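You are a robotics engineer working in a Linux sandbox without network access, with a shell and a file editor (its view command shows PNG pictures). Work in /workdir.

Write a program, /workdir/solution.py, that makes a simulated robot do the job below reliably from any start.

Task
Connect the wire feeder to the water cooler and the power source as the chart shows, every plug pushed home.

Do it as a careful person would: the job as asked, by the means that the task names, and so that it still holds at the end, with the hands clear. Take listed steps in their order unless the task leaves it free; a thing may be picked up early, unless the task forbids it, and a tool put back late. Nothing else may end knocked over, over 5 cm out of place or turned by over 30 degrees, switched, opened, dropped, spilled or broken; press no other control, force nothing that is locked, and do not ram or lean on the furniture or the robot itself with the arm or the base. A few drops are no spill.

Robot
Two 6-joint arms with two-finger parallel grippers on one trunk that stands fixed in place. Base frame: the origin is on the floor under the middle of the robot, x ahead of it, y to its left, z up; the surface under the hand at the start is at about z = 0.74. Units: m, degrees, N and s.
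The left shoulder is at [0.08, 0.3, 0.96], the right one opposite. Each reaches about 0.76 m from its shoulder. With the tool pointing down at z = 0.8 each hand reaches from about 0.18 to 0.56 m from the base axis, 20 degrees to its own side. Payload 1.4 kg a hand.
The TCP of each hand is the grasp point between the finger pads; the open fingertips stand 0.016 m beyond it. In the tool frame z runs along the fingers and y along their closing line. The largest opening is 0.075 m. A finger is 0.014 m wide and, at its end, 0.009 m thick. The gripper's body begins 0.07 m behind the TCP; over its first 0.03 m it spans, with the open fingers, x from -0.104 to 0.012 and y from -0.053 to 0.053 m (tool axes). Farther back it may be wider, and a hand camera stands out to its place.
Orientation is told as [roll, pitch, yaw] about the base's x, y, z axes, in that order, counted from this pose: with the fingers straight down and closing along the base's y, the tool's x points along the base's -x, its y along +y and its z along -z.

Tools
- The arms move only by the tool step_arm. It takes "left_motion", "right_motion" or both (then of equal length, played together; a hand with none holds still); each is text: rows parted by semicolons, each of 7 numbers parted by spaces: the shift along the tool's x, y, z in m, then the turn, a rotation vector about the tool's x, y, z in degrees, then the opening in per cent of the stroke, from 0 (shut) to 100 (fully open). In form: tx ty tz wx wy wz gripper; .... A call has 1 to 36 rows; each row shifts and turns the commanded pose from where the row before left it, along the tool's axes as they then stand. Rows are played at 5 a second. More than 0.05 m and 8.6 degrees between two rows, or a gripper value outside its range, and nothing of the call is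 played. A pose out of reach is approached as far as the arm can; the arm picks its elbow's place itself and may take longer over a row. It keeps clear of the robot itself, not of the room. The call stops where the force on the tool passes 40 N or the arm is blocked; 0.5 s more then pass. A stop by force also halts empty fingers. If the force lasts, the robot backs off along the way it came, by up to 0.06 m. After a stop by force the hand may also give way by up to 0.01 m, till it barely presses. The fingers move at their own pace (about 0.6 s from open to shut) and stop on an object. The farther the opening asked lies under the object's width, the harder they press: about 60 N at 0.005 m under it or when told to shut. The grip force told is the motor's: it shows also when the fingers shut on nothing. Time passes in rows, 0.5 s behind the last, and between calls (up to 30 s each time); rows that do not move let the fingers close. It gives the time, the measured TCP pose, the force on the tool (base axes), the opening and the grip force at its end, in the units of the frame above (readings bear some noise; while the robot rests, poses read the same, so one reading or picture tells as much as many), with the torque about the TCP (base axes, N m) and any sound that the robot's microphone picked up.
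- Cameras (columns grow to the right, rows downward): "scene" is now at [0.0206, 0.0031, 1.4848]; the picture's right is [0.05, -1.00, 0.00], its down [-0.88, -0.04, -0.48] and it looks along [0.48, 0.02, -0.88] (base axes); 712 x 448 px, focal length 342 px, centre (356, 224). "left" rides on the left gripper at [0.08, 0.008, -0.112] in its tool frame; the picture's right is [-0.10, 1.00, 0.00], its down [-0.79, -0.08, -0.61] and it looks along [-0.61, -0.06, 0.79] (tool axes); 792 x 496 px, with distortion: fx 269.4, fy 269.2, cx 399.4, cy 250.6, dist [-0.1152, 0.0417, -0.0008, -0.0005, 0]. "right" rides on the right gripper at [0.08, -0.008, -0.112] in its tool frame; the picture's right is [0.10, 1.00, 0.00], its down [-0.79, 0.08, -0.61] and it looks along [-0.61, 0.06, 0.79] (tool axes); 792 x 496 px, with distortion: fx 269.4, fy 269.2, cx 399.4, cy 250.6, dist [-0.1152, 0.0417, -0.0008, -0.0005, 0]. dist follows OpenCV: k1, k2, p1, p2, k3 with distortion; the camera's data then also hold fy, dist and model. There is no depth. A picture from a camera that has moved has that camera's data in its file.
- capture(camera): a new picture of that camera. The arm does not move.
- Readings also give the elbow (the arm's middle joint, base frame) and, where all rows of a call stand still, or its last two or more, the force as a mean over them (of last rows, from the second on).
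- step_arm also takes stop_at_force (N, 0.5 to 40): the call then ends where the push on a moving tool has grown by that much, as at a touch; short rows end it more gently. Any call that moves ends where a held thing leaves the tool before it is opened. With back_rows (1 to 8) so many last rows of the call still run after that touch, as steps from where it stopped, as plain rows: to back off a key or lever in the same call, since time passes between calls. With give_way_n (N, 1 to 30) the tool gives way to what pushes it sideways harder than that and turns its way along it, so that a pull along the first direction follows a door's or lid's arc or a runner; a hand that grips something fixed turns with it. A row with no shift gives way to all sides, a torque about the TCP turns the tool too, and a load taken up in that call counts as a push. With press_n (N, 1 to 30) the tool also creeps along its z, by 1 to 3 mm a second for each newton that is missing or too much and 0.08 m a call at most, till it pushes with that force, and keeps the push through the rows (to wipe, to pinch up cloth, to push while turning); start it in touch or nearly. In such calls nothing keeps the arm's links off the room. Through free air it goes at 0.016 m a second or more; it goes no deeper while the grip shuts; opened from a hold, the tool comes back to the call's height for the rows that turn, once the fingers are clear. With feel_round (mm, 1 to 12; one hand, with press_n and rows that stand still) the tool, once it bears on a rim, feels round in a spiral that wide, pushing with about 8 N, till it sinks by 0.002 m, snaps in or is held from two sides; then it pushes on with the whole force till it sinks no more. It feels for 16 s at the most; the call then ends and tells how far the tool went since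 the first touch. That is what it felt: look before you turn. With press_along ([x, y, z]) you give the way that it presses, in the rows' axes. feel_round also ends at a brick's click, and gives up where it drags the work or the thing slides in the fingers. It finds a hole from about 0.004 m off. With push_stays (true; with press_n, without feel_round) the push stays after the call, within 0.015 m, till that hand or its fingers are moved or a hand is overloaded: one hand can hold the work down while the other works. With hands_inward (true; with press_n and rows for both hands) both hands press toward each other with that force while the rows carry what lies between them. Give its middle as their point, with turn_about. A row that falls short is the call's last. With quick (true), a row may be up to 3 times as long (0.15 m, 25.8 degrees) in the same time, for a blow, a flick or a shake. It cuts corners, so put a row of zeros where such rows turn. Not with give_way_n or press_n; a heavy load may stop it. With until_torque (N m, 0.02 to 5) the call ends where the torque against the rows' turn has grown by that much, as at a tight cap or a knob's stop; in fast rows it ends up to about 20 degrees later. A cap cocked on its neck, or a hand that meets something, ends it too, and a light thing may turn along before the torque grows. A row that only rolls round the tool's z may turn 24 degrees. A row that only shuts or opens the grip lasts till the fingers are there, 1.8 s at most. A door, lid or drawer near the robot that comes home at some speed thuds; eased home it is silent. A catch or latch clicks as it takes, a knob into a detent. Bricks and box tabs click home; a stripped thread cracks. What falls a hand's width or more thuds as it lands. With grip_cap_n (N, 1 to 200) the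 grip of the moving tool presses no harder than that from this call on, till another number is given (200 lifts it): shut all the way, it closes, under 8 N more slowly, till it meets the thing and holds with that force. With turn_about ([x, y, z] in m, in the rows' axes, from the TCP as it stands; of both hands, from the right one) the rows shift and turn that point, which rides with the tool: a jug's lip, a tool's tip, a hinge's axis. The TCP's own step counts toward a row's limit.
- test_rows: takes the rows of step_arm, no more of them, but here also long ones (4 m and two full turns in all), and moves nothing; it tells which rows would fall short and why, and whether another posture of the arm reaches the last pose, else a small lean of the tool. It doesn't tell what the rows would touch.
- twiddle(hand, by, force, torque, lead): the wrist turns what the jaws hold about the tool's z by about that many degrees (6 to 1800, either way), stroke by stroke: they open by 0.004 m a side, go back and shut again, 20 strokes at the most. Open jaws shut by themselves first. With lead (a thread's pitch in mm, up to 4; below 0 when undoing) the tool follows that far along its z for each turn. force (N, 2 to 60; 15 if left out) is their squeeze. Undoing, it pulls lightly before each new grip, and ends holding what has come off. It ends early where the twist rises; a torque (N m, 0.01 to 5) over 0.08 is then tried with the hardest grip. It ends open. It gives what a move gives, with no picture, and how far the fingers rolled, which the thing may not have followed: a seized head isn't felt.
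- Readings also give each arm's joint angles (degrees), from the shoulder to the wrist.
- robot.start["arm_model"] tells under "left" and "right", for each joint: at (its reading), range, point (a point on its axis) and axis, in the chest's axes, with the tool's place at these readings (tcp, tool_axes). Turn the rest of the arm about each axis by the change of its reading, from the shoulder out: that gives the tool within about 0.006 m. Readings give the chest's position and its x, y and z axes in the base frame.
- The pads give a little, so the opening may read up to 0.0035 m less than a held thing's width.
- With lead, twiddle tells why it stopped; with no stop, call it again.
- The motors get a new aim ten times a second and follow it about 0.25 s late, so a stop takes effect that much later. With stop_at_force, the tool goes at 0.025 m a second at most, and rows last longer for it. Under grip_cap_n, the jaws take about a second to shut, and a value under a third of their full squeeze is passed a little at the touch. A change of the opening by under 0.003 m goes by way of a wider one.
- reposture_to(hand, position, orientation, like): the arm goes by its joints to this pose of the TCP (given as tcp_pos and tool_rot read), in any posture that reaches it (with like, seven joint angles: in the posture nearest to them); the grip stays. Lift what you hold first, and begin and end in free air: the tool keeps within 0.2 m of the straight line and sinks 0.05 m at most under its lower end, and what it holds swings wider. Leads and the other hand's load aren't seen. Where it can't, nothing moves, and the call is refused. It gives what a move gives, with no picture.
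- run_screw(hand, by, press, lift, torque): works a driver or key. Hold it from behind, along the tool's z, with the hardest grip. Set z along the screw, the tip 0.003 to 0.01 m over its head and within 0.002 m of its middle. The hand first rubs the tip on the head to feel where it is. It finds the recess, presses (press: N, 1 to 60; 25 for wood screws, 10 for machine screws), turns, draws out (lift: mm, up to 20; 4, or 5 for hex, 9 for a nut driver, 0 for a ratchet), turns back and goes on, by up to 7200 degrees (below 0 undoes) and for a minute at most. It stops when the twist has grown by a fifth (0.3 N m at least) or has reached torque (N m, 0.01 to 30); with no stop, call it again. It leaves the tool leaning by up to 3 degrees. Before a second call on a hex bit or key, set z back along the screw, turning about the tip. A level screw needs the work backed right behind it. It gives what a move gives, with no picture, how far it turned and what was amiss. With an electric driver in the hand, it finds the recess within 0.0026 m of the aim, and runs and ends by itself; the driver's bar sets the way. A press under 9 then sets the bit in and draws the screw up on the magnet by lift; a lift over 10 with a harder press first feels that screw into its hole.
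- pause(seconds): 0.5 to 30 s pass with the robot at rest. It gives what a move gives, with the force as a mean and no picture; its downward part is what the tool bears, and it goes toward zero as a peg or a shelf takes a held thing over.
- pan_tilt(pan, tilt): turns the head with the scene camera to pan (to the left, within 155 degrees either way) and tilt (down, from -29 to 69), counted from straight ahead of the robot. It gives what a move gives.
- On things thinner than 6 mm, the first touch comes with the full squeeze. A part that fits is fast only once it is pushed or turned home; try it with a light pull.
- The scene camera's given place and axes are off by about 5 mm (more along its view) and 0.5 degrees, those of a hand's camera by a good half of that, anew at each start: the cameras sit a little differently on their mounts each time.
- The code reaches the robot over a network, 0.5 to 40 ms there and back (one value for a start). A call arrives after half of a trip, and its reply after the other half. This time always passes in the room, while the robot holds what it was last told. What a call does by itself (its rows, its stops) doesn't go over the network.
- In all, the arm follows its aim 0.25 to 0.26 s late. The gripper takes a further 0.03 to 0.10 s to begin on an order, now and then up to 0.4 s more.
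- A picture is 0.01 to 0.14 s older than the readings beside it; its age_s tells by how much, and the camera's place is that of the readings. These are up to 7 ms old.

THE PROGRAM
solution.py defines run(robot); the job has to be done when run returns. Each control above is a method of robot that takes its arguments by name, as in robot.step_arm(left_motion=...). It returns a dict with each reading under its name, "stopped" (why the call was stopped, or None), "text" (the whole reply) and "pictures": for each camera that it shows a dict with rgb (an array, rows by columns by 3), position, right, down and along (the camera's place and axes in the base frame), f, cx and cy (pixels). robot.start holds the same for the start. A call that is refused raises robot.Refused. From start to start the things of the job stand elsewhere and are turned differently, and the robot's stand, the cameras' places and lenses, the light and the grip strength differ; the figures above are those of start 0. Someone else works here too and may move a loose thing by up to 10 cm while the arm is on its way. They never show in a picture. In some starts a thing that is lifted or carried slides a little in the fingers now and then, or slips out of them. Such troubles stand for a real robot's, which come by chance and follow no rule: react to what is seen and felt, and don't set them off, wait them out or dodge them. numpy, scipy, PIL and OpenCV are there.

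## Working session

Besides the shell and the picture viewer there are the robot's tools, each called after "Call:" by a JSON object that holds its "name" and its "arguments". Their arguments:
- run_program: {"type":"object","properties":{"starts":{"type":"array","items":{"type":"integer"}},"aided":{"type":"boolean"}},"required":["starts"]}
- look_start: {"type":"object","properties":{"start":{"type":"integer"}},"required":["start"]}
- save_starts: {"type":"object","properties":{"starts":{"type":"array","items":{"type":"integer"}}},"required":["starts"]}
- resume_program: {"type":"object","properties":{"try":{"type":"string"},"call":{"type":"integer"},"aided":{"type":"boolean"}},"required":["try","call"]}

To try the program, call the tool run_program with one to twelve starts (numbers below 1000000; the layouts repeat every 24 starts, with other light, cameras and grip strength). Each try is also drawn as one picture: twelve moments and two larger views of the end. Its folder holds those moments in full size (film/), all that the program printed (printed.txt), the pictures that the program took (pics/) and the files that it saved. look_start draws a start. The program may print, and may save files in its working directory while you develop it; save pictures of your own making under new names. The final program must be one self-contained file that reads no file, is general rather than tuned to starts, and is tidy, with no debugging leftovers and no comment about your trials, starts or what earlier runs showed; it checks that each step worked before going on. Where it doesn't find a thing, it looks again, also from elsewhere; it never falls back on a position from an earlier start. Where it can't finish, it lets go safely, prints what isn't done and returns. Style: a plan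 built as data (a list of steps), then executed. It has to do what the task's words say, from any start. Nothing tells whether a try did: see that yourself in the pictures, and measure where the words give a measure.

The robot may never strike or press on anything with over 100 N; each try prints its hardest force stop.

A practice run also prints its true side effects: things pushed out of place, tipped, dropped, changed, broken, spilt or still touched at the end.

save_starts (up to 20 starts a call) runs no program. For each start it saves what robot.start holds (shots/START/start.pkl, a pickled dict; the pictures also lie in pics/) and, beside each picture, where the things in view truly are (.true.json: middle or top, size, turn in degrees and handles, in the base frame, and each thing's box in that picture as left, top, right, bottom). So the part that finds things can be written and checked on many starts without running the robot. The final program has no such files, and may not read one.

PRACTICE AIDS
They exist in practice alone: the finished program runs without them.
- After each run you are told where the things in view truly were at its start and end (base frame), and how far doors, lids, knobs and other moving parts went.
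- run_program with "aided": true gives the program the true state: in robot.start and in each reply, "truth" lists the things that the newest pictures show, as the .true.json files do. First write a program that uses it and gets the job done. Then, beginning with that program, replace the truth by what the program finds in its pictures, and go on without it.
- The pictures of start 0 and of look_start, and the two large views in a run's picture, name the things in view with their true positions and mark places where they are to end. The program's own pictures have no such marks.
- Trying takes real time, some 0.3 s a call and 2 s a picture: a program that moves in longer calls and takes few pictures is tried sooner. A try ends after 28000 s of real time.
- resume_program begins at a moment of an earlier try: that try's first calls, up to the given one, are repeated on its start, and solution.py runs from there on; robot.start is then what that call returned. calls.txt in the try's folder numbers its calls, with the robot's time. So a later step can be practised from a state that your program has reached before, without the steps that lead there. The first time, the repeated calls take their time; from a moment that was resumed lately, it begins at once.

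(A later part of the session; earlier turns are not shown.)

```bash
cd /workdir; cat src/p5_motion.py src/p6_holds.py
```

```text
# ------------------------------------------------------------------------------ moving the arms

PARKED = np.array([0, 0, 86, 72, 90, 0]) * DEG
JOINT_LEVER = np.array([0.4, 0.45, 0.35, 0.25, 0.2, 0.12])
ROW_SHIFT, ROW_TURN = 0.048, 8.4 * DEG
FINGER_COUNT = 2 * len(FINGER_BALLS)


class Setback(Exception):
    """Something did not work out; the step can be tried again."""


def other(side):
    return "left" if side == "right" else "right"


def rows_needed(start, end):
    cosine = (np.sum(start.axes * end.axes, (-2, -1)) - 1) / 2
    return np.maximum(np.linalg.norm(end.at - start.at, axis=-1) / ROW_SHIFT,
                      np.arccos(np.clip(cosine, -1, 1)) / ROW_TURN)


class Body:
    """The robot's readings and commands. Its poses are as the arms read them, not calibrated."""

    def __init__(self, robot):
        self.robot = robot
        self.note(robot.start)
        self.aim = dict(self.read)
        self.grip = {side: STROKE for side in SIDES}

    def note(self, reply):
        self.read, self.opening, self.force = {}, {}, {}
        for side in SIDES:
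            turned = Rotation.from_euler("xyz", reply[side + "_tool_rot"], degrees=True).as_matrix()
            self.read[side] = Pose(np.array(reply[side + "_tcp_pos"], float), turned @ np.diag([-1.0, 1, -1]))
            self.opening[side] = float(reply[side + "_opening"])
            self.force[side] = np.array(reply[side + "_contact_force"], float)
        self.heard = " ".join(line for line in reply["text"].splitlines() if line.startswith("heard"))

    def play(self, side, poses, pace=1.0, rest=0, **options):
        """Takes the commanded pose along straight lines through the poses, then rests for some rows."""
        rows = []
        for pose in poses:
            count = max(1, int(np.ceil(rows_needed(self.aim[side], pose) / pace)))
            line = self.aim[side].toward(pose, np.linspace(0, 1, count + 1))
            steps = line[:-1].inverse() @ line[1:]
            rows += list(np.column_stack([steps.at, turn_vector(steps.axes) / DEG]))
            self.aim[side] = pose
        rows += [np.zeros(6)] * rest
        opening = min(100 * self.grip[side] / STROKE, 100)
        for first in range(0, len(rows), 36):
            text = ";".join(" ".join(f"{value:.5f}" for value in (*row, opening)) for row in rows[first:first + 36])
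            try:
                reply = self.robot.step_arm(**{side + "_motion": text}, **options)
            except self.robot.Refused as refusal:
                self.aim[side] = self.read[side]
                raise Setback(f"a move was refused: {refusal}") from refusal
            self.note(reply)
            if reply["stopped"]:
                self.aim[side] = self.read[side]
                raise Setback(f"the {side} arm stopped: {reply['stopped']}")

    def move(self, side, poses, **options):
        """Like play, but counted from where the tool has got to, which takes out its lag."""
        self.aim[side] = self.read[side]
        self.play(side, poses, **options)

    def set_grip(self, side, opening):
        self.grip[side] = opening
        self.play(side, [], rest=2)


class Room:
    """What one arm has to keep clear of: firm things, and the leads that hang from their sockets."""

    def __init__(self, side, calibration, body, seated):
        self.side, self.calibration, self.seated = side, calibration, seated
        self.firm = [*calibration.boxes(seated), *TRUNK, *SHOULDERS,
                     Box(calibration.panel("cooler"), (-0.5, WALL + 0.02, -1), (1, 1, 1))]
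        self.leads = [Box(calibration.socket(machine, colour), (-0.15, -0.02, -0.2), (0, 0.02, 0.005))
                      for colour, machine in seated]
        far = other(side)
        self.far_centres, self.far_radii = calibration.balls(
            far, calibration.true_joints(far, body.read[far]), body.opening[far])

    def clearance(self, q, opening):
        """The least gap between the arm and anything firm. A joint near its limit counts as a gap too."""
        known = np.nan_to_num(q)
        centres, radii = self.calibration.balls(self.side, known, opening)
        gap = np.min([box.distance(centres) for box in self.firm], 0)
        for centre, radius in zip(self.far_centres[FINGER_COUNT::2], self.far_radii[FINGER_COUNT::2]):
            gap = np.minimum(gap, np.linalg.norm(centres - centre, axis=-1) - radius - 0.03)
        gap[..., -len(WRIST_BALLS) - 9:] -= 0.006
        gap[..., -2:] += 0.05
        over_bench = centres[..., 2] - TABLE + 0.03 * (np.arange(len(radii)) < FINGER_COUNT)
        read = self.calibration.read_joints(self.side, known)
        to_limit = 0.15 * np.minimum(read - JOINT_RANGE[:, 0], JOINT_RANGE[:, 1] - read).min(-1)
        return np.where(np.isnan(q).any(-1), -1, np.minimum((np.minimum(gap, over_bench) - radii).min(-1), to_limit))

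    def clearance_at(self, tools, opening):
        return self.clearance(self.calibration.joints(self.side, tools), opening)

    def clearance_of_leads(self, q, opening):
        """The least gap between the hand and the leads, hanging or lying."""
        centres, radii = self.calibration.balls(self.side, q, opening)
        gap = np.min([centres[..., 2] - TABLE - 0.025] + [box.distance(centres) for box in self.leads], 0)
        return (gap - radii).min(-1)

    def route(self, start, goal, opening, tip=None, tether=None):
        """Joint angles, a row apart, along a clear way.

        The tip of a held plug (tool frame) is kept clear too. A tether (place, length) keeps the tool near that place.
        """
        def gaps(q):
            tools = self.calibration.tool(self.side, q)
            firm, soft = self.clearance(q, opening), self.clearance_of_leads(q, opening) + 0.01
            if tip is not None:
                tips = tools.points([tip])[:, 0]
                firm = np.min([firm, tips[:, 2] - TABLE] + [box.distance(tips) - 0.008 for box in self.firm], 0)
            slack = np.ones(len(q)) if tether is None else tether[1] - np.linalg.norm(tools.at - tether[0], axis=-1)
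            return np.stack([firm, soft, slack], -1)

        def distance(a, b):
            return np.linalg.norm((a - b) * JOINT_LEVER, axis=-1)

        ends = np.array([start, goal])
        at_ends = gaps(ends)

        def clear(q, kinds):
            wanted = np.minimum((at_ends + 0.1 * distance(q[:, None], ends)[..., None]).min(1) - 0.003, 0.02)
            return (gaps(q) >= wanted)[:, kinds].all(1)

        for kinds in (slice(None), slice(None, None, 2)):
            share = RANDOM.uniform(size=(300, 1))
            vias = start + share * (goal - start)
            vias += RANDOM.uniform(0, 0.8, (300, 1)) ** 2 * (PARKED - vias) * [0, 1, 1, 1, 0, 0]
            vias += RANDOM.uniform(0.01, 0.06, (300, 1)) * RANDOM.normal(size=(300, 6)) / JOINT_LEVER
            nodes = np.vstack([ends, vias[clear(vias, kinds)][:70]])
            cost = distance(nodes[:, None], nodes) + 0.02
            checked = set()
            for _ in range(250):
                onward = dijkstra(cost, indices=1, return_predecessors=True)[1]
                if onward[0] < 0:
                    break
                chain = [0]
                while chain[-1] != 1:
                    chain.append(onward[chain[-1]])
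                for a, b in set(zip(chain[:-1], chain[1:])) - checked:
                    if not clear(np.linspace(nodes[a], nodes[b], int(cost[a, b] / 0.015) + 2), kinds).all():
                        cost[a, b] = cost[b, a] = np.inf
                        break
                    checked.add((a, b))
                else:
                    return np.vstack([self.rows_between(nodes[a], nodes[b]) for a, b in zip(chain[:-1], chain[1:])])
        raise Setback(f"the {self.side} arm has no clear way")

    def rows_between(self, start, end):
        line = np.linspace(start, end, 60)
        tools = forward(self.side, line)
        rows = np.r_[0, np.cumsum(rows_needed(tools[:-1], tools[1:]) + 1e-9)]
        marks = np.linspace(0, rows[-1], int(rows[-1] / 0.9) + 2)[1:]
        return start + np.interp(marks, rows, np.linspace(0, 1, 60))[:, None] * (end - start)


# ------------------------------------------------------------------------------ choosing holds

ENOUGH_ROOM = 0.002
PLENTY_OF_ROOM = 0.014


def grasp(spine, radius, lean, roll):
    """The tool that holds a lying lead there, with a fingertip on the bench, and the tool lifted from there."""
    axes = tool_axes(spine.heading, lean, roll)
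    upward = (spin(2, spine.heading) @ spin(0, roll))[..., 2]
    height = 0.007 * np.abs(axes[..., 2, 0]) + (radius + 0.003) * np.abs(axes[..., 2, 1]) - 0.015 * axes[..., 2, 2]
    tool = Pose(spine.at + ((TABLE + height - spine.at[..., 2]) / upward[..., 2])[..., None] * upward, axes)
    return tool, tool.moved(0.065 * upward - 0.012 * spine.ahead)


def open_for(radius):
    return 2 * radius + 0.013


@dataclass
class Hold:
    """A way to take a lead off the bench: by its plug, ready for a machine, or only to lay it elsewhere."""
    side: str
    colour: str
    sighting: Sighting
    spine: Pose
    behind: float
    radius: float
    lean: float
    roll: float
    merit: float
    machine: str = ""

    @property
    def lead(self):
        return LEADS[self.colour]

    @property
    def tools(self):
        return grasp(self.spine, self.radius, self.lean, self.roll)


def nominal_plug(lead, roll=0.0):
    """Where a plug lies in the tool's frame when it is held ready."""
    tool, _ = grasp(level(0, 0, TABLE + lead.radius, 0), lead.radius, lead.lean, roll)
    return tool.inverse() @ Pose(np.array([lead.hold_at, 0, TABLE + lead.radius]), spin(0, roll))


def room_to_grasp(room, spine, radius, lean, roll):
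    tool, above = grasp(spine, radius, lean, roll)
    opening = open_for(np.max(radius))
    return np.minimum(np.minimum(room.clearance_at(tool, opening), room.clearance_at(above, opening)), PLENTY_OF_ROOM)


def plugging_pose(room, lead, socket, held):
    """The socket, rolled about its axis so that the hand has most room, and how much that is."""
    rolls = np.arange(-45, 46, 5) * DEG
    mouths = socket @ Pose(np.zeros(3), spin(0, rolls))
    gap = np.min([room.clearance_at(mouths.moved(depth * socket.ahead) @ held.inverse(), opening)
                  for depth, opening in ((lead.pin, open_for(lead.radius)), (-0.04, 2 * lead.radius))], 0)
    best = np.argmax(np.minimum(gap, PLENTY_OF_ROOM) - 0.006 * np.abs(rolls))
    return mouths[best], gap[best]


def tail_merit(room, colour, sighting, machine):
    """How well the lead's other end is left: it should be drawn along, not shoved, and not under a finished lead."""
    calibration = room.calibration
    bend = (calibration.socket(machine, colour) @ level(-0.11, 0, 0, 0)).at
    to_tail = (sighting.spine.at[-1] - bend) * [1, 1, 0]
    merit = -0.15 * max(0.0, CABLE_LENGTH - 0.09 - np.linalg.norm(to_tail))
    feeder = calibration.panel("feeder").inverse()
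    tail = feeder.points([bend + (CABLE_LENGTH - 0.05) * unit(to_tail)])[0]
    for finished in CHART:
        sides = [feeder.points([calibration.socket(name, finished).at])[0, 1] for c, name in room.seated if c == finished]
        if len(sides) == 2 and min(sides) - 0.04 < tail[1] < max(sides) + 0.04:
            merit -= 0.005
    return merit


def ready_holds(room, colour, sighting, machine):
    lead = LEADS[colour]
    rolls = np.arange(-30, 31, 7.5) * DEG
    spine = sighting.plug @ level(-lead.hold_at, 0, 0, 0)
    gap = room_to_grasp(room, spine, lead.radius, lead.lean, rolls)
    merit = (gap - 0.012 * np.abs(rolls) - 0.008 * sighting.bench.clutter(lead, spine, lead.radius) + 0.008 * sighting.match
             - 0.01 * np.linalg.norm(room.calibration.socket(machine, colour).at[:2] - [0.06, 0.3 * SIDES[room.side]]))
    if all(seated != colour for seated, _ in room.seated):
        merit += tail_merit(room, colour, sighting, machine)
    return [Hold(room.side, colour, sighting, spine, lead.hold_at, lead.radius, lead.lean, rolls[i], merit[i], machine)
            for i in np.flatnonzero(gap > ENOUGH_ROOM)]


def moving_holds(room, colour, sighting):
    lead = LEADS[colour]
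    body_end = max(part[1] for part in lead.parts if part[2] * MM > 0.9 * lead.radius) * MM
    on_body = sighting.behind < body_end - 0.004
    usable = np.flatnonzero(sighting.shown & (on_body | (sighting.behind > lead.length + 0.015)))
    usable = np.r_[usable[:8], usable[8:30:2]]
    index, flip, lean, roll = grid(usable, (0, np.pi), np.arange(-20, 41, 20) * DEG, np.arange(-30, 31, 15) * DEG).T
    index = index.astype(int)
    spine = sighting.spine[index] @ level(0, 0, 0, flip)
    radius = np.where(on_body, lead.radius, lead.cable_radius)[index]
    gap = room_to_grasp(room, spine, radius, lean, roll)
    merit = (gap - 0.014 * np.abs(roll) - 0.002 * np.abs(lean) - 0.05 * sighting.behind[index]
             - 0.015 * sighting.bench.clutter(lead, spine, radius) + 0.008 * sighting.match - 0.03)
    return [Hold(room.side, colour, sighting, spine[i], sighting.behind[index[i]], radius[i], lean[i], roll[i], merit[i])
            for i in np.flatnonzero(gap > ENOUGH_ROOM)]


def better_place(hold, rooms, takers, tether):
    """The hold, moved to where it lays its plug in the open, so that one of the takers can then hold it ready."""
    lead, calibration = hold.lead, rooms[hold.side].calibration
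    steps = np.arange(-0.24, 0.241, 0.03)
    dx, dy, swing = grid(steps, steps, np.arange(-90, 91, 30) * DEG).T
    x, y, _ = hold.spine.at
    moves = level(x + dx, y + dy, 0, swing) @ level(-x, -y, 0, 0)
    spines, plugs = moves @ hold.spine, moves @ hold.sighting.plug @ level(-lead.hold_at, 0, 0, 0)
    open_bench = Box(calibration.panel("feeder"), (-0.21, -0.5, -1), (-0.07, 0.4, 1))
    slack = ramp(hold.behind - lead.length, 0.02, 0.15)
    merit = (-0.02 * np.hypot(dx, dy) - (0.001 + 0.01 * slack) * np.abs(swing) - 0.3 * open_bench.distance(plugs.at).clip(0)
             - 0.3 * (0.26 + 0.04 * slack - plugs.at[:, 0]).clip(0) - 0.1 * (0.03 - np.hypot(dx, dy)).clip(0))
    if tether is not None:
        merit -= (np.linalg.norm(spines.at - tether[0], axis=1) - tether[1] + 0.03).clip(0)
    keep = np.argsort(-merit)[:600]
    spines, plugs, merit = spines[keep], plugs[keep], merit[keep]
    gap = room_to_grasp(rooms[hold.side], spines, hold.radius, hold.lean, hold.roll)
    merit += np.where(gap > ENOUGH_ROOM, gap, -1)
    merit += np.max([room_to_grasp(rooms[side], plugs, lead.radius, lead.lean, 0.0).clip(-0.03) for side in takers], 0)
    merit -= 0.008 * sum(hold.sighting.bench.clutter(lead, plugs, radius) for radius in (0.0, 0.012, 0.024))
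    best = np.argmax(merit)
    return replace(hold, spine=spines[best]) if gap[best] > ENOUGH_ROOM else None
```

```bash
cd /workdir; cat src/p7_job.py
```

```text
# ------------------------------------------------------------------------------ the job

STILL = level(0, 0, 0, 0)
TRIES = 6
PLUG_MATCH = 0.25
# Where the tip is aimed (left, up) from the socket's middle, and the pushes (ahead, up) in N that seat the plug.
SEARCH = MM * np.array([(0, 1), (0, 4), (0, -2), (2.5, 2), (-2.5, 2)])
PUSHES = ((7, 0), (13, 0), (19, 0), (24, 0), (26, 4), (26, -4), (31, 0))


class Job:
    def __init__(self, robot):
        self.robot = robot
        self.body = Body(robot)
        mounts = {side: self.body.read[side].inverse() @ View(side, robot.start["pictures"][side]).read for side in SIDES}
        self.calibration = Calibration(self.body.read, mounts)
        self.drift = {side: STILL for side in SIDES}
        self.mounted = set()
        self.arms = []
        self.seated = []
        self.failed_holds = []
        self.hold = None
        self.lifted = False
        self.way_out = {}

    # --- seeing

    def view(self, camera, picture=None):
        """A picture with its pose, its looks and the robot marked in it."""
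        view = View(camera, picture or self.robot.capture(camera=camera)["pictures"][camera])
        if camera in SIDES and camera not in self.mounted and self.body.opening[camera] > STROKE - 0.002:
            if self.calibration.fit_mount(view, STROKE):
                self.mounted.add(camera)
        view.pose = self.calibration.camera(view)
        view.mark_trunk()
        for side in SIDES:
            if side == camera:
                view.mark_hand(self.calibration.mount[side], self.body.opening[side])
            else:
                centres, radii = self.calibration.balls(side, self.joints(side), self.body.opening[side])
                view.mark_balls(centres, radii + 0.008)
        view.classify()
        return view

    def look(self, camera, picture=None, wide=False):
        """A picture that has also been used to correct the calibration."""
        view = self.view(camera, picture)
        if camera == "scene":
            view.shares = self.calibration.find_machines(view)
        view.anchored = self.calibration.update(view, view.robot, wide)
        if camera in SIDES:
            self.drift[camera] = view.pose @ self.calibration.camera(view).inverse()
        return view

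    def bench(self, camera):
        return Bench(self.look(camera), self.calibration, self.seated)

    def lookout(self, side, wanted):
        """The pose with room for an arm that comes nearest to the wanted (back, left, heading, lean) at the feeder."""
        places = grid(np.arange(0.1, 0.25, 0.03), np.arange(-0.48, 0.49, 0.04), wanted[2] + np.arange(-40, 41, 20) * DEG,
                      np.array([10, 28, 47]) * DEG)
        back, left, heading, lean = places.T
        spots = self.calibration.panel("feeder") @ level(-back, left, 0.11 - 0.06 * lean, heading)
        tools = Pose(spots.at, tool_axes(spots.heading, lean))
        gap = self.room(side).clearance_at(tools, STROKE)
        merit = np.minimum(gap, 0.035) - np.abs(places - wanted) @ [0.05, 0.02, 0.01, 0.01]
        best = np.argmax(np.where(gap > 0.02, merit, -1))
        return (tools[best], merit[best]) if gap[best] > 0.02 else (None, -1)

    def benches(self):
        """The bench as the head sees it, then as a hand sees it toward either end."""
        yield self.bench("scene")
        for way in (1, -1):
            lookouts = {side: self.lookout(side, (0.17, -0.05 * way, 90 * DEG * way, 28 * DEG)) for side in self.arms}
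            side = max(lookouts, key=lambda side: lookouts[side][1])
            if lookouts[side][0] is not None:
                self.go(side, lookouts[side][0])
                bench = self.bench(side)
                self.park(side)
                yield bench

    # --- moving

    def joints(self, side):
        return self.calibration.true_joints(side, self.body.read[side])

    def tool(self, side):
        return self.drift[side] @ self.calibration.true_tool(side, self.body.read[side])

    def as_read(self, side, tool):
        read = self.calibration.read_tool(side, self.drift[side].inverse() @ tool)
        if np.isnan(read.at).any():
            raise Setback(f"a place is out of the {side} arm's reach")
        return read

    def room(self, side):
        return Room(side, self.calibration, self.body, self.seated)

    def tether(self, hold):
        """Where the lead's other end is fixed, if it is, and how far the hand may go from there."""
        for machine in (machine for colour, machine in self.seated if colour == hold.colour):
            anchor = self.calibration.socket(machine, hold.colour) @ level(hold.lead.pin - hold.lead.length, 0, 0, 0)
            return anchor.at, CABLE_LENGTH + hold.lead.length - hold.behind - 0.03
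        return None

    def go(self, side, goal):
        """Takes an arm by a clear way to a tool pose or to joint angles."""
        if isinstance(goal, Pose):
            goal = self.calibration.joints(side, goal)
        if np.isnan(goal).any():
            raise Setback(f"a place is out of the {side} arm's reach")
        hold = self.hold if self.hold is not None and self.hold.side == side else None
        route = self.room(side).route(self.joints(side), goal, max(self.body.opening[side], self.body.grip[side]),
                                      nominal_plug(hold.lead).at if hold and hold.machine else None, hold and self.tether(hold))
        self.drift[side] = STILL
        self.body.move(side, forward(side, self.calibration.read_joints(side, route)), rest=1)

    def glide(self, side, *tools, pace=0.5, rest=0):
        self.body.move(side, [self.as_read(side, tool) for tool in tools], pace=pace, rest=rest)

    def settle(self, side, tool, within=0.0007):
        """Glides to a pose, and makes up for what the soft joints leave short."""
        for _ in range(3):
            self.glide(side, tool, rest=1)
            if not within < np.linalg.norm(self.tool(side).at - tool.at) < 0.008:
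                break

    def park(self, side):
        missing = PARKED - self.calibration.read_joints(side, self.joints(side))
        if np.abs(missing).max() > 6 * DEG:
            self.go(side, self.joints(side) + missing)

    def loaded(self, side, tool, point, force):
        """The command that keeps the soft wrist at a pose while a point on the tool pushes with a force."""
        q = backward(side, self.as_read(side, tool))
        places = forward(side, q + 1e-5 * np.vstack([np.zeros(6), np.eye(6)])).points([point])[:, 0]
        torque = (places[1:] - places[0]) / 1e-5 @ force
        return forward(side, q + torque / JOINT_STIFFNESS)

    # --- handling leads

    def takers(self, rooms, colour):
        """The (arm, machine) pairs in which the arm can push a plug of this lead into the machine's free socket."""
        lead = LEADS[colour]
        return [(side, machine) for machine, _ in CHART[colour] if (colour, machine) not in self.seated for side in rooms
                if plugging_pose(rooms[side], lead, self.calibration.socket(machine, colour), nominal_plug(lead))[1] > ENOUGH_ROOM]

    def choose_hold(self, colour):
        def merit(hold):
            alike = [failed for failed in self.failed_holds if (failed.colour, failed.side, failed.machine) == (colour, hold.side, hold.machine)
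                     and np.linalg.norm(failed.spine.at - hold.spine.at) < 0.025]
            return hold.merit - 0.012 * len(alike) ** 2 / 2

        lead = LEADS[colour]
        for bench in self.benches():
            rooms = {side: self.room(side) for side in self.arms}
            takers = self.takers(rooms, colour)
            if not takers:
                raise Setback("no arm has room at the socket")
            sightings = [bench.sighting(lead, plug, match) for plug, match in bench.plugs(lead) if match > PLUG_MATCH]
            holds = [hold for side, machine in takers for sighting in sightings
                     for hold in ready_holds(rooms[side], colour, sighting, machine)]
            holds += [hold for sighting in sightings or bench.lost_ends(lead) for room in rooms.values()
                      for hold in moving_holds(room, colour, sighting)]
            if holds:
                return max(holds, key=merit)
        raise Setback("no end of it is in view and in reach")

    def aim_again(self, hold):
        """The hold, corrected by a look from close above."""
        bench, lead = self.bench(hold.side), hold.lead
        if hold.behind > lead.length:
            spine, shown = bench.cable_near(lead, hold.spine)
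            options = [spine] if shown > 0.3 else []
        else:
            within = hold.sighting.plug.inverse() @ hold.spine
            options = [plug @ within for plug, match in bench.plugs(lead, hold.spine.at) if match > PLUG_MATCH]
        for spine in options:
            if np.linalg.norm(spine.at - hold.spine.at) < 0.035 and spine.ahead @ hold.spine.ahead > np.cos(25 * DEG):
                if room_to_grasp(self.room(hold.side), spine, hold.radius, hold.lean, hold.roll) > -0.001:
                    return replace(hold, spine=spine)
        if options or bench.shows("wood", hold.spine.points(grid(np.linspace(-0.01, 0.02, 7), [0], [0]))).mean() > 0:
            raise Setback("it is not where it was seen")
        return hold

    def pick_up(self, hold):
        """Lifts a lead. Returns where its plug then lies in the tool's frame."""
        side = hold.side
        self.body.grip[side] = open_for(hold.radius)
        self.go(side, hold.tools[1])
        hold = self.aim_again(hold)
        tool, above = hold.tools
        self.way_out[side] = above
        self.glide(side, tool.toward(above, 0.8), tool.toward(above, 0.3), rest=1)
        self.glide(side, tool.moved(-0.002 * UP), pace=0.25)
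        self.hold = hold
        self.body.set_grip(side, 0)
        if not -0.0045 < self.body.opening[side] - 2 * hold.radius < 0.002:
            raise Setback("the fingers did not close on it alone")
        held = self.tool(side).inverse() @ hold.spine @ Pose(np.array([hold.behind, 0, 0]), spin(0, hold.roll))
        pitch = np.arctan2(held.ahead[0], held.ahead[2])
        self.lifted = True
        self.glide(side, self.way_out.pop(side))
        return Pose(held.at * [1, 0, 1], spin(1, pitch - np.pi / 2))

    def see_plug_in_hand(self, side, lead, held):
        """Where the plug lies in the tool's frame, from a picture."""
        self.look(side)
        return held

    def plug_in(self, held):
        hold = self.hold
        side, colour, lead = hold.side, hold.colour, hold.lead
        mouth, _ = plugging_pose(self.room(side), lead, self.calibration.socket(hold.machine, colour), held)
        before_white = (0.04 if mouth.at[2] < SOCKET_ROW + 0.03 else -0.04) * UP - 0.035 * mouth.ahead
        self.go(side, mouth.moved(before_white) @ held.inverse())
        held = self.see_plug_in_hand(side, lead, held)
        mouth, _ = plugging_pose(self.room(side), lead, self.calibration.socket(hold.machine, colour), held)
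        self.way_out[side] = mouth.moved(-0.03 * mouth.ahead) @ held.inverse()
        self.push_home(side, lead, mouth, held)
        self.seated.append((colour, hold.machine))
        self.lifted = False
        self.way_out[side] = self.tool(side).moved(0.035 * mouth.axes[:, 2] - 0.035 * mouth.ahead)

    def push_home(self, side, lead, mouth, held):
        """Feels for the socket and pushes the plug in till it clicks."""
        frame = level(*mouth.at, mouth.heading)

        def tool_at(place):
            return mouth.moved(frame.axes @ place) @ held.inverse()

        def tip():
            return (frame.inverse() @ self.tool(side) @ held).at

        def press(place, ahead, up=0, **options):
            self.body.play(side, [self.loaded(side, tool_at(place), held.at, ahead * mouth.ahead + up * UP) @ lag], **options)
            return "snap" in self.body.heard

        self.glide(side, tool_at([-0.014, 0, 0]))
        for aim in SEARCH:
            self.settle(side, tool_at([-0.007, *aim]))
            lag = self.body.read[side].inverse() @ self.body.aim[side]
            clicked = press([0.011, *aim], 0, pace=0.08)
            depth, _, height = tip()
            if depth > 0.002 and depth + height - aim[1] > -0.001:
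                for ahead, up in PUSHES:
                    clicked = clicked or press(tip() + [0.002, 0, 0], ahead, up, pace=0.15, rest=1)
            if clicked:
                press(tip(), 0, pace=0.3)
                return
            for pull in (4, 10, 16, 22):
                if tip()[0] > 0.004:
                    press(tip() - [0.006, 0, 0], -pull, pace=0.15)
            press([-0.007, *aim], 0, pace=0.3)
        raise Setback("the plug did not go in")

    def let_go(self):
        """Lays down what is held, opens, backs away and parks both arms."""
        hold = self.hold
        if hold is not None and self.lifted and self.body.opening[hold.side] > 0.004:
            if hold.side in self.way_out:
                self.glide(hold.side, self.way_out.pop(hold.side))
            tool, above = hold.tools
            self.go(hold.side, above)
            self.way_out[hold.side], self.lifted = above, False
            self.glide(hold.side, tool.moved(0.002 * UP))
        if hold is not None:
            self.body.set_grip(hold.side, min(STROKE, max(open_for(hold.radius), self.body.opening[hold.side] + 0.008)))
        self.hold, self.lifted = None, False
        while self.way_out:
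            self.glide(*self.way_out.popitem())
        for side in SIDES:
            self.park(side)

    def clear_hands(self):
        """Lets go and parks, in spite of setbacks. Tells whether that worked."""
        for _ in range(4):
            try:
                self.let_go()
                return True
            except Setback as setback:
                print(f"Clearing the hands: {setback}")
        return False

    # --- the steps

    def get_bearings(self):
        """Finds the machines, and the errors of the cameras and of the arms."""
        pictures = self.robot.start["pictures"]
        self.look("scene", pictures["scene"])
        sure = [side for side in SIDES if self.look(side, pictures[side], wide=True).anchored]
        self.clear_hands()
        self.look("scene")
        for side in SIDES:
            tool, _ = self.lookout(side, (0.1, 0.12 * SIDES[side], 0, 47 * DEG))
            if tool is not None:
                self.go(side, tool)
                if self.look(side, wide=True).anchored or side in sure:
                    self.arms.append(side)
                self.park(side)

    def leads_in_order(self):
        """The leads' colours, those nearest to the machines first."""
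        bench, feeder = self.bench("scene"), self.calibration.panel("feeder").inverse()

        def distance(colour):
            plugs = [plug for plug, match in bench.plugs(LEADS[colour]) if match > PLUG_MATCH][:2]
            return np.mean([-(feeder @ plug).at[0] for plug in plugs]) if plugs else 1.0

        return sorted(CHART, key=distance)

    def connect(self, colour):
        """Takes one free plug of a lead to its socket."""
        for _ in range(TRIES):
            hold, count = None, len(self.seated)
            try:
                hold = self.choose_hold(colour)
                if hold.machine:
                    self.plug_in(self.pick_up(hold))
                else:
                    rooms = {side: self.room(side) for side in self.arms}
                    takers = {side for side, _ in self.takers(rooms, colour)}
                    place = better_place(hold, rooms, takers, self.tether(hold))
                    self.pick_up(hold)
                    self.hold = place or self.hold
            except Setback as setback:
                print(f"The {colour} lead: {setback}")
                self.failed_holds += [hold] if hold else []
            self.clear_hands()
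            if len(self.seated) > count:
                return


def make_plan(colours):
    return [("connect", colour) for colour in colours for _ in CHART[colour]]


def run(robot):
    job = Job(robot)
    job.get_bearings()
    for action, *details in make_plan(job.leads_in_order()):
        getattr(job, action)(*details)
```

```bash
cd /workdir; cat src/p3_calib.py src/p4_leads.py
```

```text
# ------------------------------------------------------------------------------ machines and calibration


def panel_edges(design):
    """The dark-to-bright edges on a front panel, as pairs of points in the panel's frame."""
    def circle(u, v, radius, count):
        angle = 2 * np.pi * (np.arange(count)[:, None] + [0, 0.01]) / count
        return on_panel(np.stack([u + radius * np.cos(angle), v + radius * np.sin(angle)], -1))

    def line(*corners):
        return outline(on_panel(corners), 8 * MM)

    across, low, high = design.screws
    edges = [circle(u, v, RING_RADIUS / MM, 24) for u, v in design.sockets.values()]
    edges += [circle(u, v, 3.3, 8) for u in (-across, across) for v in (low, high)]
    edges += [line((a, c), (b, c), (b, d), (a, d), (a, c)) for a, b, c, d in design.prints]
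    a, b, c, _ = design.band
    edges.append(line((a, c), (b, c)))
    if design.paint:
        edges.append(line((a, c), (b, c), (b, -39), (a, -39), (a, c))[round((b - a) / 8):])
    return np.vstack(edges)


def panel_probes(design, from_above):
    """Points on a machine, in its panel's frame, by the look that they have."""
    probes = {look: [] for look in ("blue", "red", "green", "ink", "paper")}
    for colour, place in design.sockets.items():
        if colour != "grey":
            probes[colour if colour != "black" else "ink"] += list(on_panel(place + grid((-9, 9), (-9, 9))))
    a, b, c, d = design.band
    probes["ink"] += list(on_panel(grid(np.linspace(a + 6, b - 6, 6), [c + 3, d - 3])))
    probes["paper"] += list(on_panel(grid(np.linspace(a + 15, b - 15, 5), [-29])))
    probes["paper"] += list(on_panel(grid([a + 8, b - 8], [30, 70])))
    if from_above and design.paint:
        half = design.width / 2 - 0.02
        probes[design.paint] += list(grid((0.02, 0.08, 0.14), (-half, half), [design.top - SOCKET_ROW]))
    return {look: np.array(points) for look, points in probes.items() if points}


EDGES = {name: panel_edges(design) for name, design in MACHINES.items()}


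def machine_match(view, name, evidence, panels):
    """How much the picture looks like a machine with its panel at these poses in the camera's frame."""
    total = 0
    for look, points in panel_probes(MACHINES[name], view.camera == "scene").items():
        uv, inside = view.pixels(panels.points(points))
        total = total + (sample(evidence[look], uv) * inside).sum(-1)
    return total


class Calibration:
    """A Kalman filter for the machines' places and for the errors of the cameras and the joints.

    An arm's errors are those of its six joints, and that of its hand's place in the first posture.
    """

    SLOTS = {"cooler": slice(0, 3), "feeder": slice(3, 6), "power": slice(6, 9), "scene": slice(9, 15),
             "left": slice(15, 24), "right": slice(24, 33)}
    MACHINE_SPREAD = [0.02, 0.02, 5 * DEG]
    SCENE_SPREAD = [0.004, 0.004, 0.008, 0.6 * DEG, 0.6 * DEG, 0.6 * DEG]
    ARM_SAG = [0, 0.5 * DEG, 0.7 * DEG, 0, 0, 0, 0.001, 0, -0.002]
    ARM_SPREAD = [0.5 * DEG, 0.5 * DEG, 0.6 * DEG, 3 * DEG, 2 * DEG, 3.5 * DEG, 0.003, 0.003, 0.003]
    ARM_TILT = spin(1, -0.9 * DEG)
    PICTURE_SPREAD = [0.0012] * 3 + [0.35 * DEG] * 3
    MOUNT_SPREAD = np.array([0.003, 0.003, 0.005, 0.2 * DEG, 0.2 * DEG, 0.2 * DEG])

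    def __init__(self, first_tools, mounts):
        self.first_tool = dict(first_tools)
        self.first_joints = {side: backward(side, tool) for side, tool in first_tools.items()}
        self.told_mount, self.mount = dict(mounts), dict(mounts)
        self.state = np.r_[np.zeros(15), self.ARM_SAG * 2]
        self.covariance = np.diag(np.square(self.MACHINE_SPREAD * 3 + self.SCENE_SPREAD + self.ARM_SPREAD * 2))

    def panel(self, name, state=None):
        x, y, heading = (self.state if state is None else state)[self.SLOTS[name]]
        return level(x, y, SOCKET_ROW, heading)

    def socket(self, name, colour):
        """The socket's mouth; x points into it."""
        return self.panel(name) @ Pose(on_panel(MACHINES[name].sockets[colour]), np.eye(3))

    def stand(self, side, state=None):
        """The frame in which an arm's model holds."""
        error = (self.state if state is None else state)[self.SLOTS[side]]
        hand = forward(side, self.first_joints[side] + error[:6]).at
        return Pose(self.first_tool[side].at + error[6:] - self.ARM_TILT @ hand, self.ARM_TILT)

    def true_joints(self, side, read, state=None):
        return backward(side, read) + (self.state if state is None else state)[self.SLOTS[side]][:6]

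    def read_joints(self, side, q):
        return q - self.state[self.SLOTS[side]][:6]

    def tool(self, side, q, state=None):
        return self.stand(side, state) @ forward(side, q)

    def joints(self, side, tool):
        return backward(side, self.stand(side).inverse() @ tool)

    def true_tool(self, side, read, state=None):
        return self.tool(side, self.true_joints(side, read, state), state)

    def read_tool(self, side, tool):
        return forward(side, self.read_joints(side, self.joints(side, tool)))

    def balls(self, side, q, opening):
        centres, radii = arm_balls(side, q, opening)
        return self.stand(side).points(centres), radii

    def camera(self, view, state=None):
        side = view.camera
        if side == "scene":
            return view.read.nudged((self.state if state is None else state)[self.SLOTS[side]])
        return self.true_tool(side, view.read @ self.told_mount[side].inverse(), state) @ self.mount[side]

    def fit_mount(self, view, opening):
        """Finds where a hand's camera really sits from the outline of its open fingers."""
        finger = outline(FINGER_OUTLINE + [0, opening / 2, 0], 3.5 * MM)
        edges = np.vstack([finger[:, ::-1], finger * [1, -1, 1]])
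        told = self.told_mount[view.camera]

        def edges_at(x):
            mount = told.nudged(x)
            return (edges - mount.at) @ mount.axes

        fits = [fit_edges(view, edges_at, np.diag(self.MOUNT_SPREAD ** -2), np.r_[x, y, 0, 0, 0, 0], (8, 6, 4, 3, 2))
                for x, y in grid((-0.002, 0.002), (-0.002, 0.002))]
        x, _, matched, _ = max(fits, key=lambda fit: fit[2])
        if matched > 0.6 * len(edges):
            self.mount[view.camera] = told.nudged(x)
        return matched > 0.6 * len(edges)

    def find_machines(self, view):
        """Looks anew, in the head camera's picture, for each machine that is not where it is thought to be."""
        evidence = view.evidence(view.robot, 0.2)
        into_camera = view.pose.inverse()
        shares = []
        for name, way in (("feeder", 0), ("cooler", 1), ("power", -1)):
            def panel_at(x):
                return into_camera @ level(x[..., 0], x[..., 1], SOCKET_ROW, x[..., 2])

            def score(x):
                return machine_match(view, name, evidence, panel_at(x))

            def fitted(place):
                x, _, matched, _ = fit_edges(view, lambda x: panel_at(place + x).points(EDGES[name]),
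                                             np.diag(np.power(self.MACHINE_SPREAD, -2)), np.zeros(3), (4, 3, 2, 2), view.robot)
                return matched / len(EDGES[name]), place + x

            slot = self.SLOTS[name]
            share = fitted(self.state[slot])[0]
            if share < 0.6:
                starts = self.places_beside_feeder(name, way) if way else grid(
                    np.arange(0.2, 0.75, 0.012), np.arange(-0.55, 0.55, 0.015), np.arange(-60, 61, 8) * DEG)
                best = starts[np.argsort(-score(starts))[:60]]
                guesses = [climb(score, some, [0.008, 0.008, 3 * DEG])[0] for some in (best, *best[::12])]
                better, place = max(map(fitted, guesses), key=lambda fit: fit[0])
                if better > 1.2 * share:
                    share, self.state[slot] = better, place
                    self.covariance[slot], self.covariance[:, slot] = 0, 0
                    self.covariance[slot, slot] = np.diag(np.square(self.MACHINE_SPREAD))
            shares.append(share)
        return shares

    def places_beside_feeder(self, name, way):
        feeder = self.panel("feeder")
        apart = (MACHINES["feeder"].width + MACHINES[name].width) / 2
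        near = grid(np.arange(-0.12, 0.12, 0.008), way * (apart + np.arange(0, 0.18, 0.008)), np.arange(-24, 25, 4) * DEG)
        return np.column_stack([feeder.points(near * [1, 1, 0])[:, :2], near[:, 2] + feeder.heading])

    def update(self, view, hidden, wide=False):
        """Fits the panels in a picture. On success the picture's pose and the calibration are corrected."""
        spread = np.array(self.PICTURE_SPREAD) * (0.3 if view.camera == "scene" else 1)
        prior = np.diag(np.r_[np.zeros(33), spread ** 2])
        prior[:33, :33] = self.covariance
        view.pose = self.camera(view)
        shown = {}
        for name, edges in EDGES.items():
            panel = self.panel(name)
            facing = unit(panel.points(edges[:, 0]) - view.pose.at) @ panel.ahead > 0.2
            shown[name] = edges[facing & (view.project(panel.points(edges[:, 0]))[1] | wide)]
        if sum(len(edges) for edges in shown.values()) < 40:
            return False

        def camera_at(x):
            return self.camera(view, self.state + x[:33]).nudged(x[33:])

        def edges_at(x):
            back = camera_at(x).inverse()
            return np.vstack([(back @ self.panel(name, self.state + x[:33])).points(edges)
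                              for name, edges in shown.items()])

        start = self.rough_fit(view, camera_at, prior) if wide else np.zeros(39)
        spans = (4, 3, 3, 2, 2) if view.camera == "scene" else (10, 8, 6, 4, 3, 2, 2)
        x, information, matched, visible = fit_edges(view, edges_at, np.linalg.inv(prior), start, spans, hidden)
        if matched < max(30, 0.4 * visible) or x @ np.linalg.solve(prior, x) > 60:
            return False
        view.pose = camera_at(x)
        self.state = self.state + x[:33]
        self.covariance = np.linalg.inv(information)[:33, :33] + np.diag([0.0003 ** 2] * 33)
        return True

    def rough_fit(self, view, camera_at, prior):
        """A first guess for update from the panels' colours, while the joints' errors are still unknown."""
        back = view.pose.inverse()
        changes = [back @ camera_at(1e-5 * e) for e in np.eye(39)]
        slope = np.array([np.r_[change.at, turn_vector(change.axes)] for change in changes]).T / 1e-5
        root = np.linalg.cholesky(slope @ prior @ slope.T)
        evidence = view.evidence(view.robot, 0.2)

        def score(x):
            cameras = view.pose.nudged(x @ root.T).inverse()
            return (sum(machine_match(view, name, evidence, cameras @ self.panel(name)) for name in MACHINES)
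                    - 0.3 * (x ** 2).sum(1))

        best, _ = climb(score, 1.3 * RANDOM.normal(size=(3000, 6)), 0.35, rounds=9, brood=40)
        return prior @ slope.T @ np.linalg.solve(root.T, best)

    def boxes(self, seated):
        """The machines with their handles and knobs, and the plugs that sit in them."""
        boxes = []
        for colour, name in seated:
            lead = LEADS[colour]
            boxes.append(Box(self.socket(name, colour), (lead.pin - lead.length, -lead.radius, -lead.radius),
                             (0, lead.radius, lead.radius)))
        for name, design in MACHINES.items():
            panel, half, top = self.panel(name), design.width / 2, design.top - SOCKET_ROW
            boxes.append(Box(panel, (0, -half, -0.1), (design.depth, half, top)))
            boxes.append(Box(panel, (0.04, -0.015, top), (design.depth - 0.04, 0.015, top + 0.045)))
            for knob in on_panel(design.knobs) if design.knobs else ():
                boxes.append(Box(panel, knob - [0.022, 0.017, 0.017], knob + [0, 0.017, 0.017]))
        return boxes


# ------------------------------------------------------------------------------ plugs and cables

SPINE_STEP = 0.012


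def parts_met(lead, plugs, origin, rays):
    """For each plug pose (at its tip, x ahead) and each ray, the part that it meets first, or -1."""
    start = apply(np.swapaxes(plugs.axes, -1, -2), origin - plugs.at).astype(np.float32)
    ox, oy, oz = start.T[..., None]
    dx, dy, dz = np.moveaxis((np.swapaxes(plugs.axes, -1, -2) @ rays.T).astype(np.float32), 1, 0)
    square = dy * dy + dz * dz
    closest = -(oy * dy + oz * dz) / square
    miss = (oy * dz - oz * dy) ** 2 / square
    nearest, met = np.full(dx.shape, np.inf, np.float32), np.full(dx.shape, -1)
    for index, (front, back, first, last, _) in enumerate(lead.parts):
        half = np.sqrt(np.maximum((((first + last) / 2 * MM) ** 2 - miss) / square, 0))
        a, b = (-front * MM - ox) / dx, (-back * MM - ox) / dx
        enter = np.maximum(closest - half, np.minimum(a, b))
        hit = (enter < np.minimum(closest + half, np.maximum(a, b))) & (enter < nearest)
        nearest, met = np.where(hit, enter, nearest), np.where(hit, index, met)
    return met


def fit_plug(view, evidence, lead, pose_at, spread, firmness=0.0):
    """Fits a plug's shape, posed by pose_at(x), to the picture. Returns its pose and a match from -1 to 1."""
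    guess = pose_at(np.zeros((1, len(spread))))[0]
    room = lead.radius + 2 * spread[1] + 0.002
    uv, _ = view.project(guess.points(grid((-lead.length - 0.016, 0.008), (-room, room), (-room, room))))
    near = np.zeros(view.robot.shape, np.uint8)
    fill_hull(near, uv)
    rows, columns = np.nonzero(near)
    if len(rows) < 20:
        return guess, 0.0
    pick = RANDOM.integers(len(rows), size=2500)
    uv = np.column_stack([columns[pick], rows[pick]]) + RANDOM.uniform(-0.5, 0.5, (len(pick), 2))
    rays = view.rays_at(uv)
    gains = np.array([sample(evidence[part[4]], uv) for part in lead.parts] + [np.zeros(len(uv))])
    area = max(1, (parts_met(lead, guess[None], view.pose.at, rays) >= 0).sum())

    def match(x):
        met = parts_met(lead, pose_at(x), view.pose.at, rays)
        return 2 * gains[met, np.arange(len(uv))].sum(1) / area

    best, _ = climb(lambda x: match(x) - firmness * np.square(x / spread).sum(1), np.zeros(len(spread)), spread,
                    rounds=8, keep=5, brood=14)
    return pose_at(best[None])[0], float(match(best[None])[0])


def plug_probes(lead):
    """(behind the tip, to the side, toward the camera, weight) of test points on and round a plug, by look."""
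    probes = {part[4]: [] for part in lead.parts}
    for front, back, first, last, look in lead.parts:
        radius, body = (first + last) / 2 * MM, first * MM > 0.9 * lead.radius and look == lead.look
        for behind in np.linspace(front + 3, back - 3, 4 if body else 2) * MM:
            probes[look].append((behind, 0, radius, 1 if body else 1.5))
            for way in (-1, 1):
                if body:
                    probes[look].append((behind, way * 0.65 * radius, 0.75 * radius, 1))
                    probes[look].append((behind, way * (radius + 0.004), 0, -0.5))
                elif look == lead.look or front == 0:
                    probes[lead.look].append((behind, way * (radius + 0.005), 0, -0.5))
    probes[lead.look].append((-0.006, 0, 0, -1))
    return {look: np.array(points) for look, points in probes.items()}


@dataclass
class Sighting:
    """One end of a lead: poses along it from the plug's tip backward, and which of them were seen."""
    plug: Pose
    match: float
    spine: Pose
    behind: np.ndarray
    shown: np.ndarray
    bench: "Bench" = field(repr=False)

    @property
    def seen(self):
        return self.match > 0


class Bench:
    """What one picture shows of the bench top."""

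    def __init__(self, view, calibration, seated=()):
        self.view = view
        rays = view.rays(2)
        reach = (TABLE + 0.015 - view.pose.at[2]) / np.minimum(rays[..., 2], -1e-3)
        cooler = calibration.panel("cooler")
        zone = Box(cooler, (-0.40, -0.98, -0.1), (0.16, WALL, 0.1))
        hidden = zone.distance(view.pose.at + rays * reach[..., None]) > 0
        for box in calibration.boxes(seated):
            hidden |= box.hit_by(view.pose.at, rays) < reach
        self.hidden = (view.enlarged(hidden) | view.robot) > 0
        self.evidence = view.evidence(self.hidden, 0.5)

    def shows(self, look, points):
        """From -1 to 1: whether these points have that look; 0 where they cannot be seen."""
        uv, inside = self.view.project(points)
        return 2 * sample(self.evidence[look], uv) * inside

    def spill(self, look, points):
        """From 0 to 1: whether that look, or one like it, goes on at these points beside a lead."""
        return sample(self.view.looks["neutral" if look in ("dark", "light") else look], self.view.project(points)[0])

    def spots(self, look, height, radius, count):
        """Places on the bench, the thickest patches of that look first."""
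        rows, columns = np.nonzero(self.evidence[look] > 0.1)
        if len(rows) == 0:
            return np.zeros((0, 3))
        pick = RANDOM.permutation(len(rows))[:20000]
        rays = self.view.rays_at(np.column_stack([columns[pick], rows[pick]]))
        points = self.view.pose.at + rays * ((height - self.view.pose.at[2]) / np.minimum(rays[:, 2:], -1e-3))
        points = points[np.unique(np.rint(points / 0.005), axis=0, return_index=True)[1]]
        ring = spin(2, np.arange(8) * np.pi / 4)[..., 0]
        inner, outer = (self.shows(look, points[:, None] + k * radius * ring).mean(1) for k in (0.7, 3))
        return points[np.argsort(0.6 * outer - inner)[:count]]

    def plugs(self, lead, near=None):
        """The plugs of this lead that lie in view, as (pose, match), the best first."""
        height, probes = TABLE + lead.radius, plug_probes(lead)
        middle = np.array([-next(part[0] + part[1] for part in lead.parts if part[4] == lead.look) / 2 * MM, 0, 0])

        def pose_at(x):
            return level(x[:, 0], x[:, 1], height, x[:, 2]) @ Pose(-middle, np.eye(3))

        def score(x):
            plugs = pose_at(x)
            aside = unit(np.cross(plugs.ahead, self.view.pose.at - plugs.at))
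            frames = Pose(plugs.at, np.stack([-plugs.ahead, aside, np.cross(aside, plugs.ahead)], -1))
            return sum(self.shows(look, frames.points(at[:, :3])) @ at[:, 3] for look, at in probes.items())

        spots = self.spots(lead.look, height, lead.radius, 300)
        if near is not None:
            spots = spots[np.linalg.norm(spots - near, axis=1) < 0.17]
        starts = np.array([(x, y, heading) for x, y, _ in spots for heading in np.arange(20) * np.pi / 10])
        marks = score(starts) if len(starts) else np.zeros(0)
        found = []
        while len(found) < 3 and (marks > 0).any():
            close = np.linalg.norm(starts[:, :2] - starts[np.argmax(marks), :2], axis=1) < 0.03
            x, _ = climb(score, starts[close], [0.003, 0.003, 6 * DEG], rounds=5)
            marks[close | (np.linalg.norm(starts[:, :2] - x[:2], axis=1) < 0.03)] = -1
            plug, match = fit_plug(self.view, self.evidence, lead, lambda d: pose_at(x + d),
                                   np.array([0.002, 0.002, 3 * DEG]), 0.001)
            flanks = grid(-lead.length * np.array([0.1, 0.4, 0.7, 1]), np.array([-1, 1]) * (lead.radius + 0.01), [0])
            found.append((plug, match - self.spill(lead.look, plug.points(flanks)).mean()))
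        found.sort(key=lambda plug: -plug[1])
        middles = [plug.points([middle])[0] for plug, _ in found]
        return [found[i] for i in range(len(found))
                if all(np.linalg.norm(middles[i] - better) > 0.035 for better in middles[:i])]

    def trace(self, lead, start, length):
        """Follows a cable along the x of the start pose. Returns poses along it and how well each shows."""
        height, side = TABLE + lead.cable_radius, lead.cable_radius + 0.007
        paths = np.array([[[start.at[0], start.at[1], start.heading, 0, 0]]])
        marks = np.zeros(1)
        bends = np.arange(-4, 5) * 5 * DEG
        for _ in range(round(length / SPINE_STEP)):
            parent, bend = np.repeat(np.arange(len(paths)), len(bends)), np.tile(bends, len(paths))
            x, y, heading, last_bend, _ = paths[parent, -1].T
            heading = heading + bend
            step = level(x + SPINE_STEP * np.cos(heading), y + SPINE_STEP * np.sin(heading), height, heading)
            shown = self.shows(lead.look, step.points([(-0.006, 0, 0), (0, 0.002, 0), (0, -0.002, 0)])).mean(1)
            spill = self.spill(lead.look, step.points([(0, side, 0), (0, -side, 0)])).max(1)
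            shown = np.where(shown > 0, shown * (1 - 0.9 * spill), np.maximum(shown, -0.5))
            marks = marks[parent] + shown - 2 * bend ** 2 - 2 * (bend - last_bend) ** 2
            paths = np.concatenate([paths[parent], np.column_stack([step.at[:, :2], heading, bend, shown])[:, None]], 1)
            order = np.argsort(-marks)
            cells = np.rint(paths[order, -1, :3] / [0.003, 0.003, 8 * DEG])
            keep = order[np.sort(np.unique(cells, axis=0, return_index=True)[1])[:120]]
            paths, marks = paths[keep], marks[keep]
        x, y, heading, _, shown = paths[0, 1:].T
        return level(x, y, height, heading), shown

    def sighting(self, lead, plug, match):
        """A plug in view with the cable behind it."""
        rear = plug @ level(-lead.length, 0, 0, np.pi)
        cable, shown = self.trace(lead, rear, CABLE_LENGTH)
        on_plug = np.arange(lead.pin + 0.014, lead.length - 0.004, 0.008)
        spine = level(*np.vstack([plug.at - on_plug[:, None] * plug.ahead, cable.at]).T,
                      np.r_[np.full(len(on_plug), plug.heading), cable.heading + np.pi])
        behind = np.r_[on_plug, lead.length + SPINE_STEP * np.arange(1, len(shown) + 1)]
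        return Sighting(plug, match, spine, behind, np.r_[np.ones(len(on_plug)), shown] > 0.3, self)

    def lost_ends(self, lead):
        """Where a cable in view passes out of sight, each taken as an end with its plug just beyond."""
        spots = self.spots(lead.look, TABLE + lead.cable_radius, lead.cable_radius, 300)
        if len(spots) < 10:
            return []
        index, heading = grid(np.arange(len(spots)), np.arange(18) * np.pi / 18).T
        seeds = level(*spots[index.astype(int)].T, heading)
        shown = self.shows(lead.look, seeds.points(grid(np.arange(-0.03, 0.031, 0.006), (-0.011, 0, 0.011), [0])))
        seed = seeds[np.argmax(shown.reshape(len(index), -1, 3).mean(1) @ [-0.5, 1, -0.5])]
        ends = []
        for way in (0, np.pi):
            cable, shown = self.trace(lead, seed @ level(0, 0, 0, way), CABLE_LENGTH)
            last = np.argmax(np.cumsum(shown - 0.15))
            end = self.sighting(lead, cable[last] @ level(lead.length + 0.01, 0, 0, 0), 0.0)
            end.shown &= end.behind > lead.length
            if end.shown.sum() > 6:
                ends.append(end)
        return ends

    def cable_near(self, lead, pose):
        """The stretch of cable that lies nearest to where it is expected, and how well it shows."""
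        along = np.linspace(-0.025, 0.025, 9)

        def pose_at(x):
            return pose @ level(0, x[:, 0], 0, x[:, 1])

        def score(x):
            stretch = pose_at(x)
            on = self.shows(lead.look, stretch.points(grid(along, np.array([-0.7, 0, 0.7]) * lead.cable_radius, [0])))
            beside = self.spill(lead.look, stretch.points(grid(along, np.array([-2, 2]) * lead.cable_radius, [0])))
            return on.mean(1) - beside.mean(1) - 4 * np.abs(x[:, 0])

        x, shown = climb(score, grid(np.arange(-0.03, 0.031, 0.002), np.arange(-24, 25, 8) * DEG), [0.001, 3 * DEG], 4)
        return pose_at(x[None])[0], shown

    def clutter(self, lead, poses, radius):
        """From 0 to 1: how much of other leads lies where the fingers would come down beside these poses."""
        aside = (np.asarray(radius)[..., None] + [0.005, 0.010])[..., None] * [-1, 1]
        local = np.stack(np.broadcast_arrays(np.array([-0.006, 0.002, 0.01])[:, None, None], aside[..., None, :, :], 0), -1)
        points = poses.points(local.reshape(local.shape[:-4] + (-1, 3)))
        points[..., 2] = TABLE + 0.006
        looks = {other.look for other in LEADS.values()} - {lead.look}
        return np.minimum(3 * np.max([self.shows(look, points) for look in looks], 0).clip(0).mean(-1), 1)
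```

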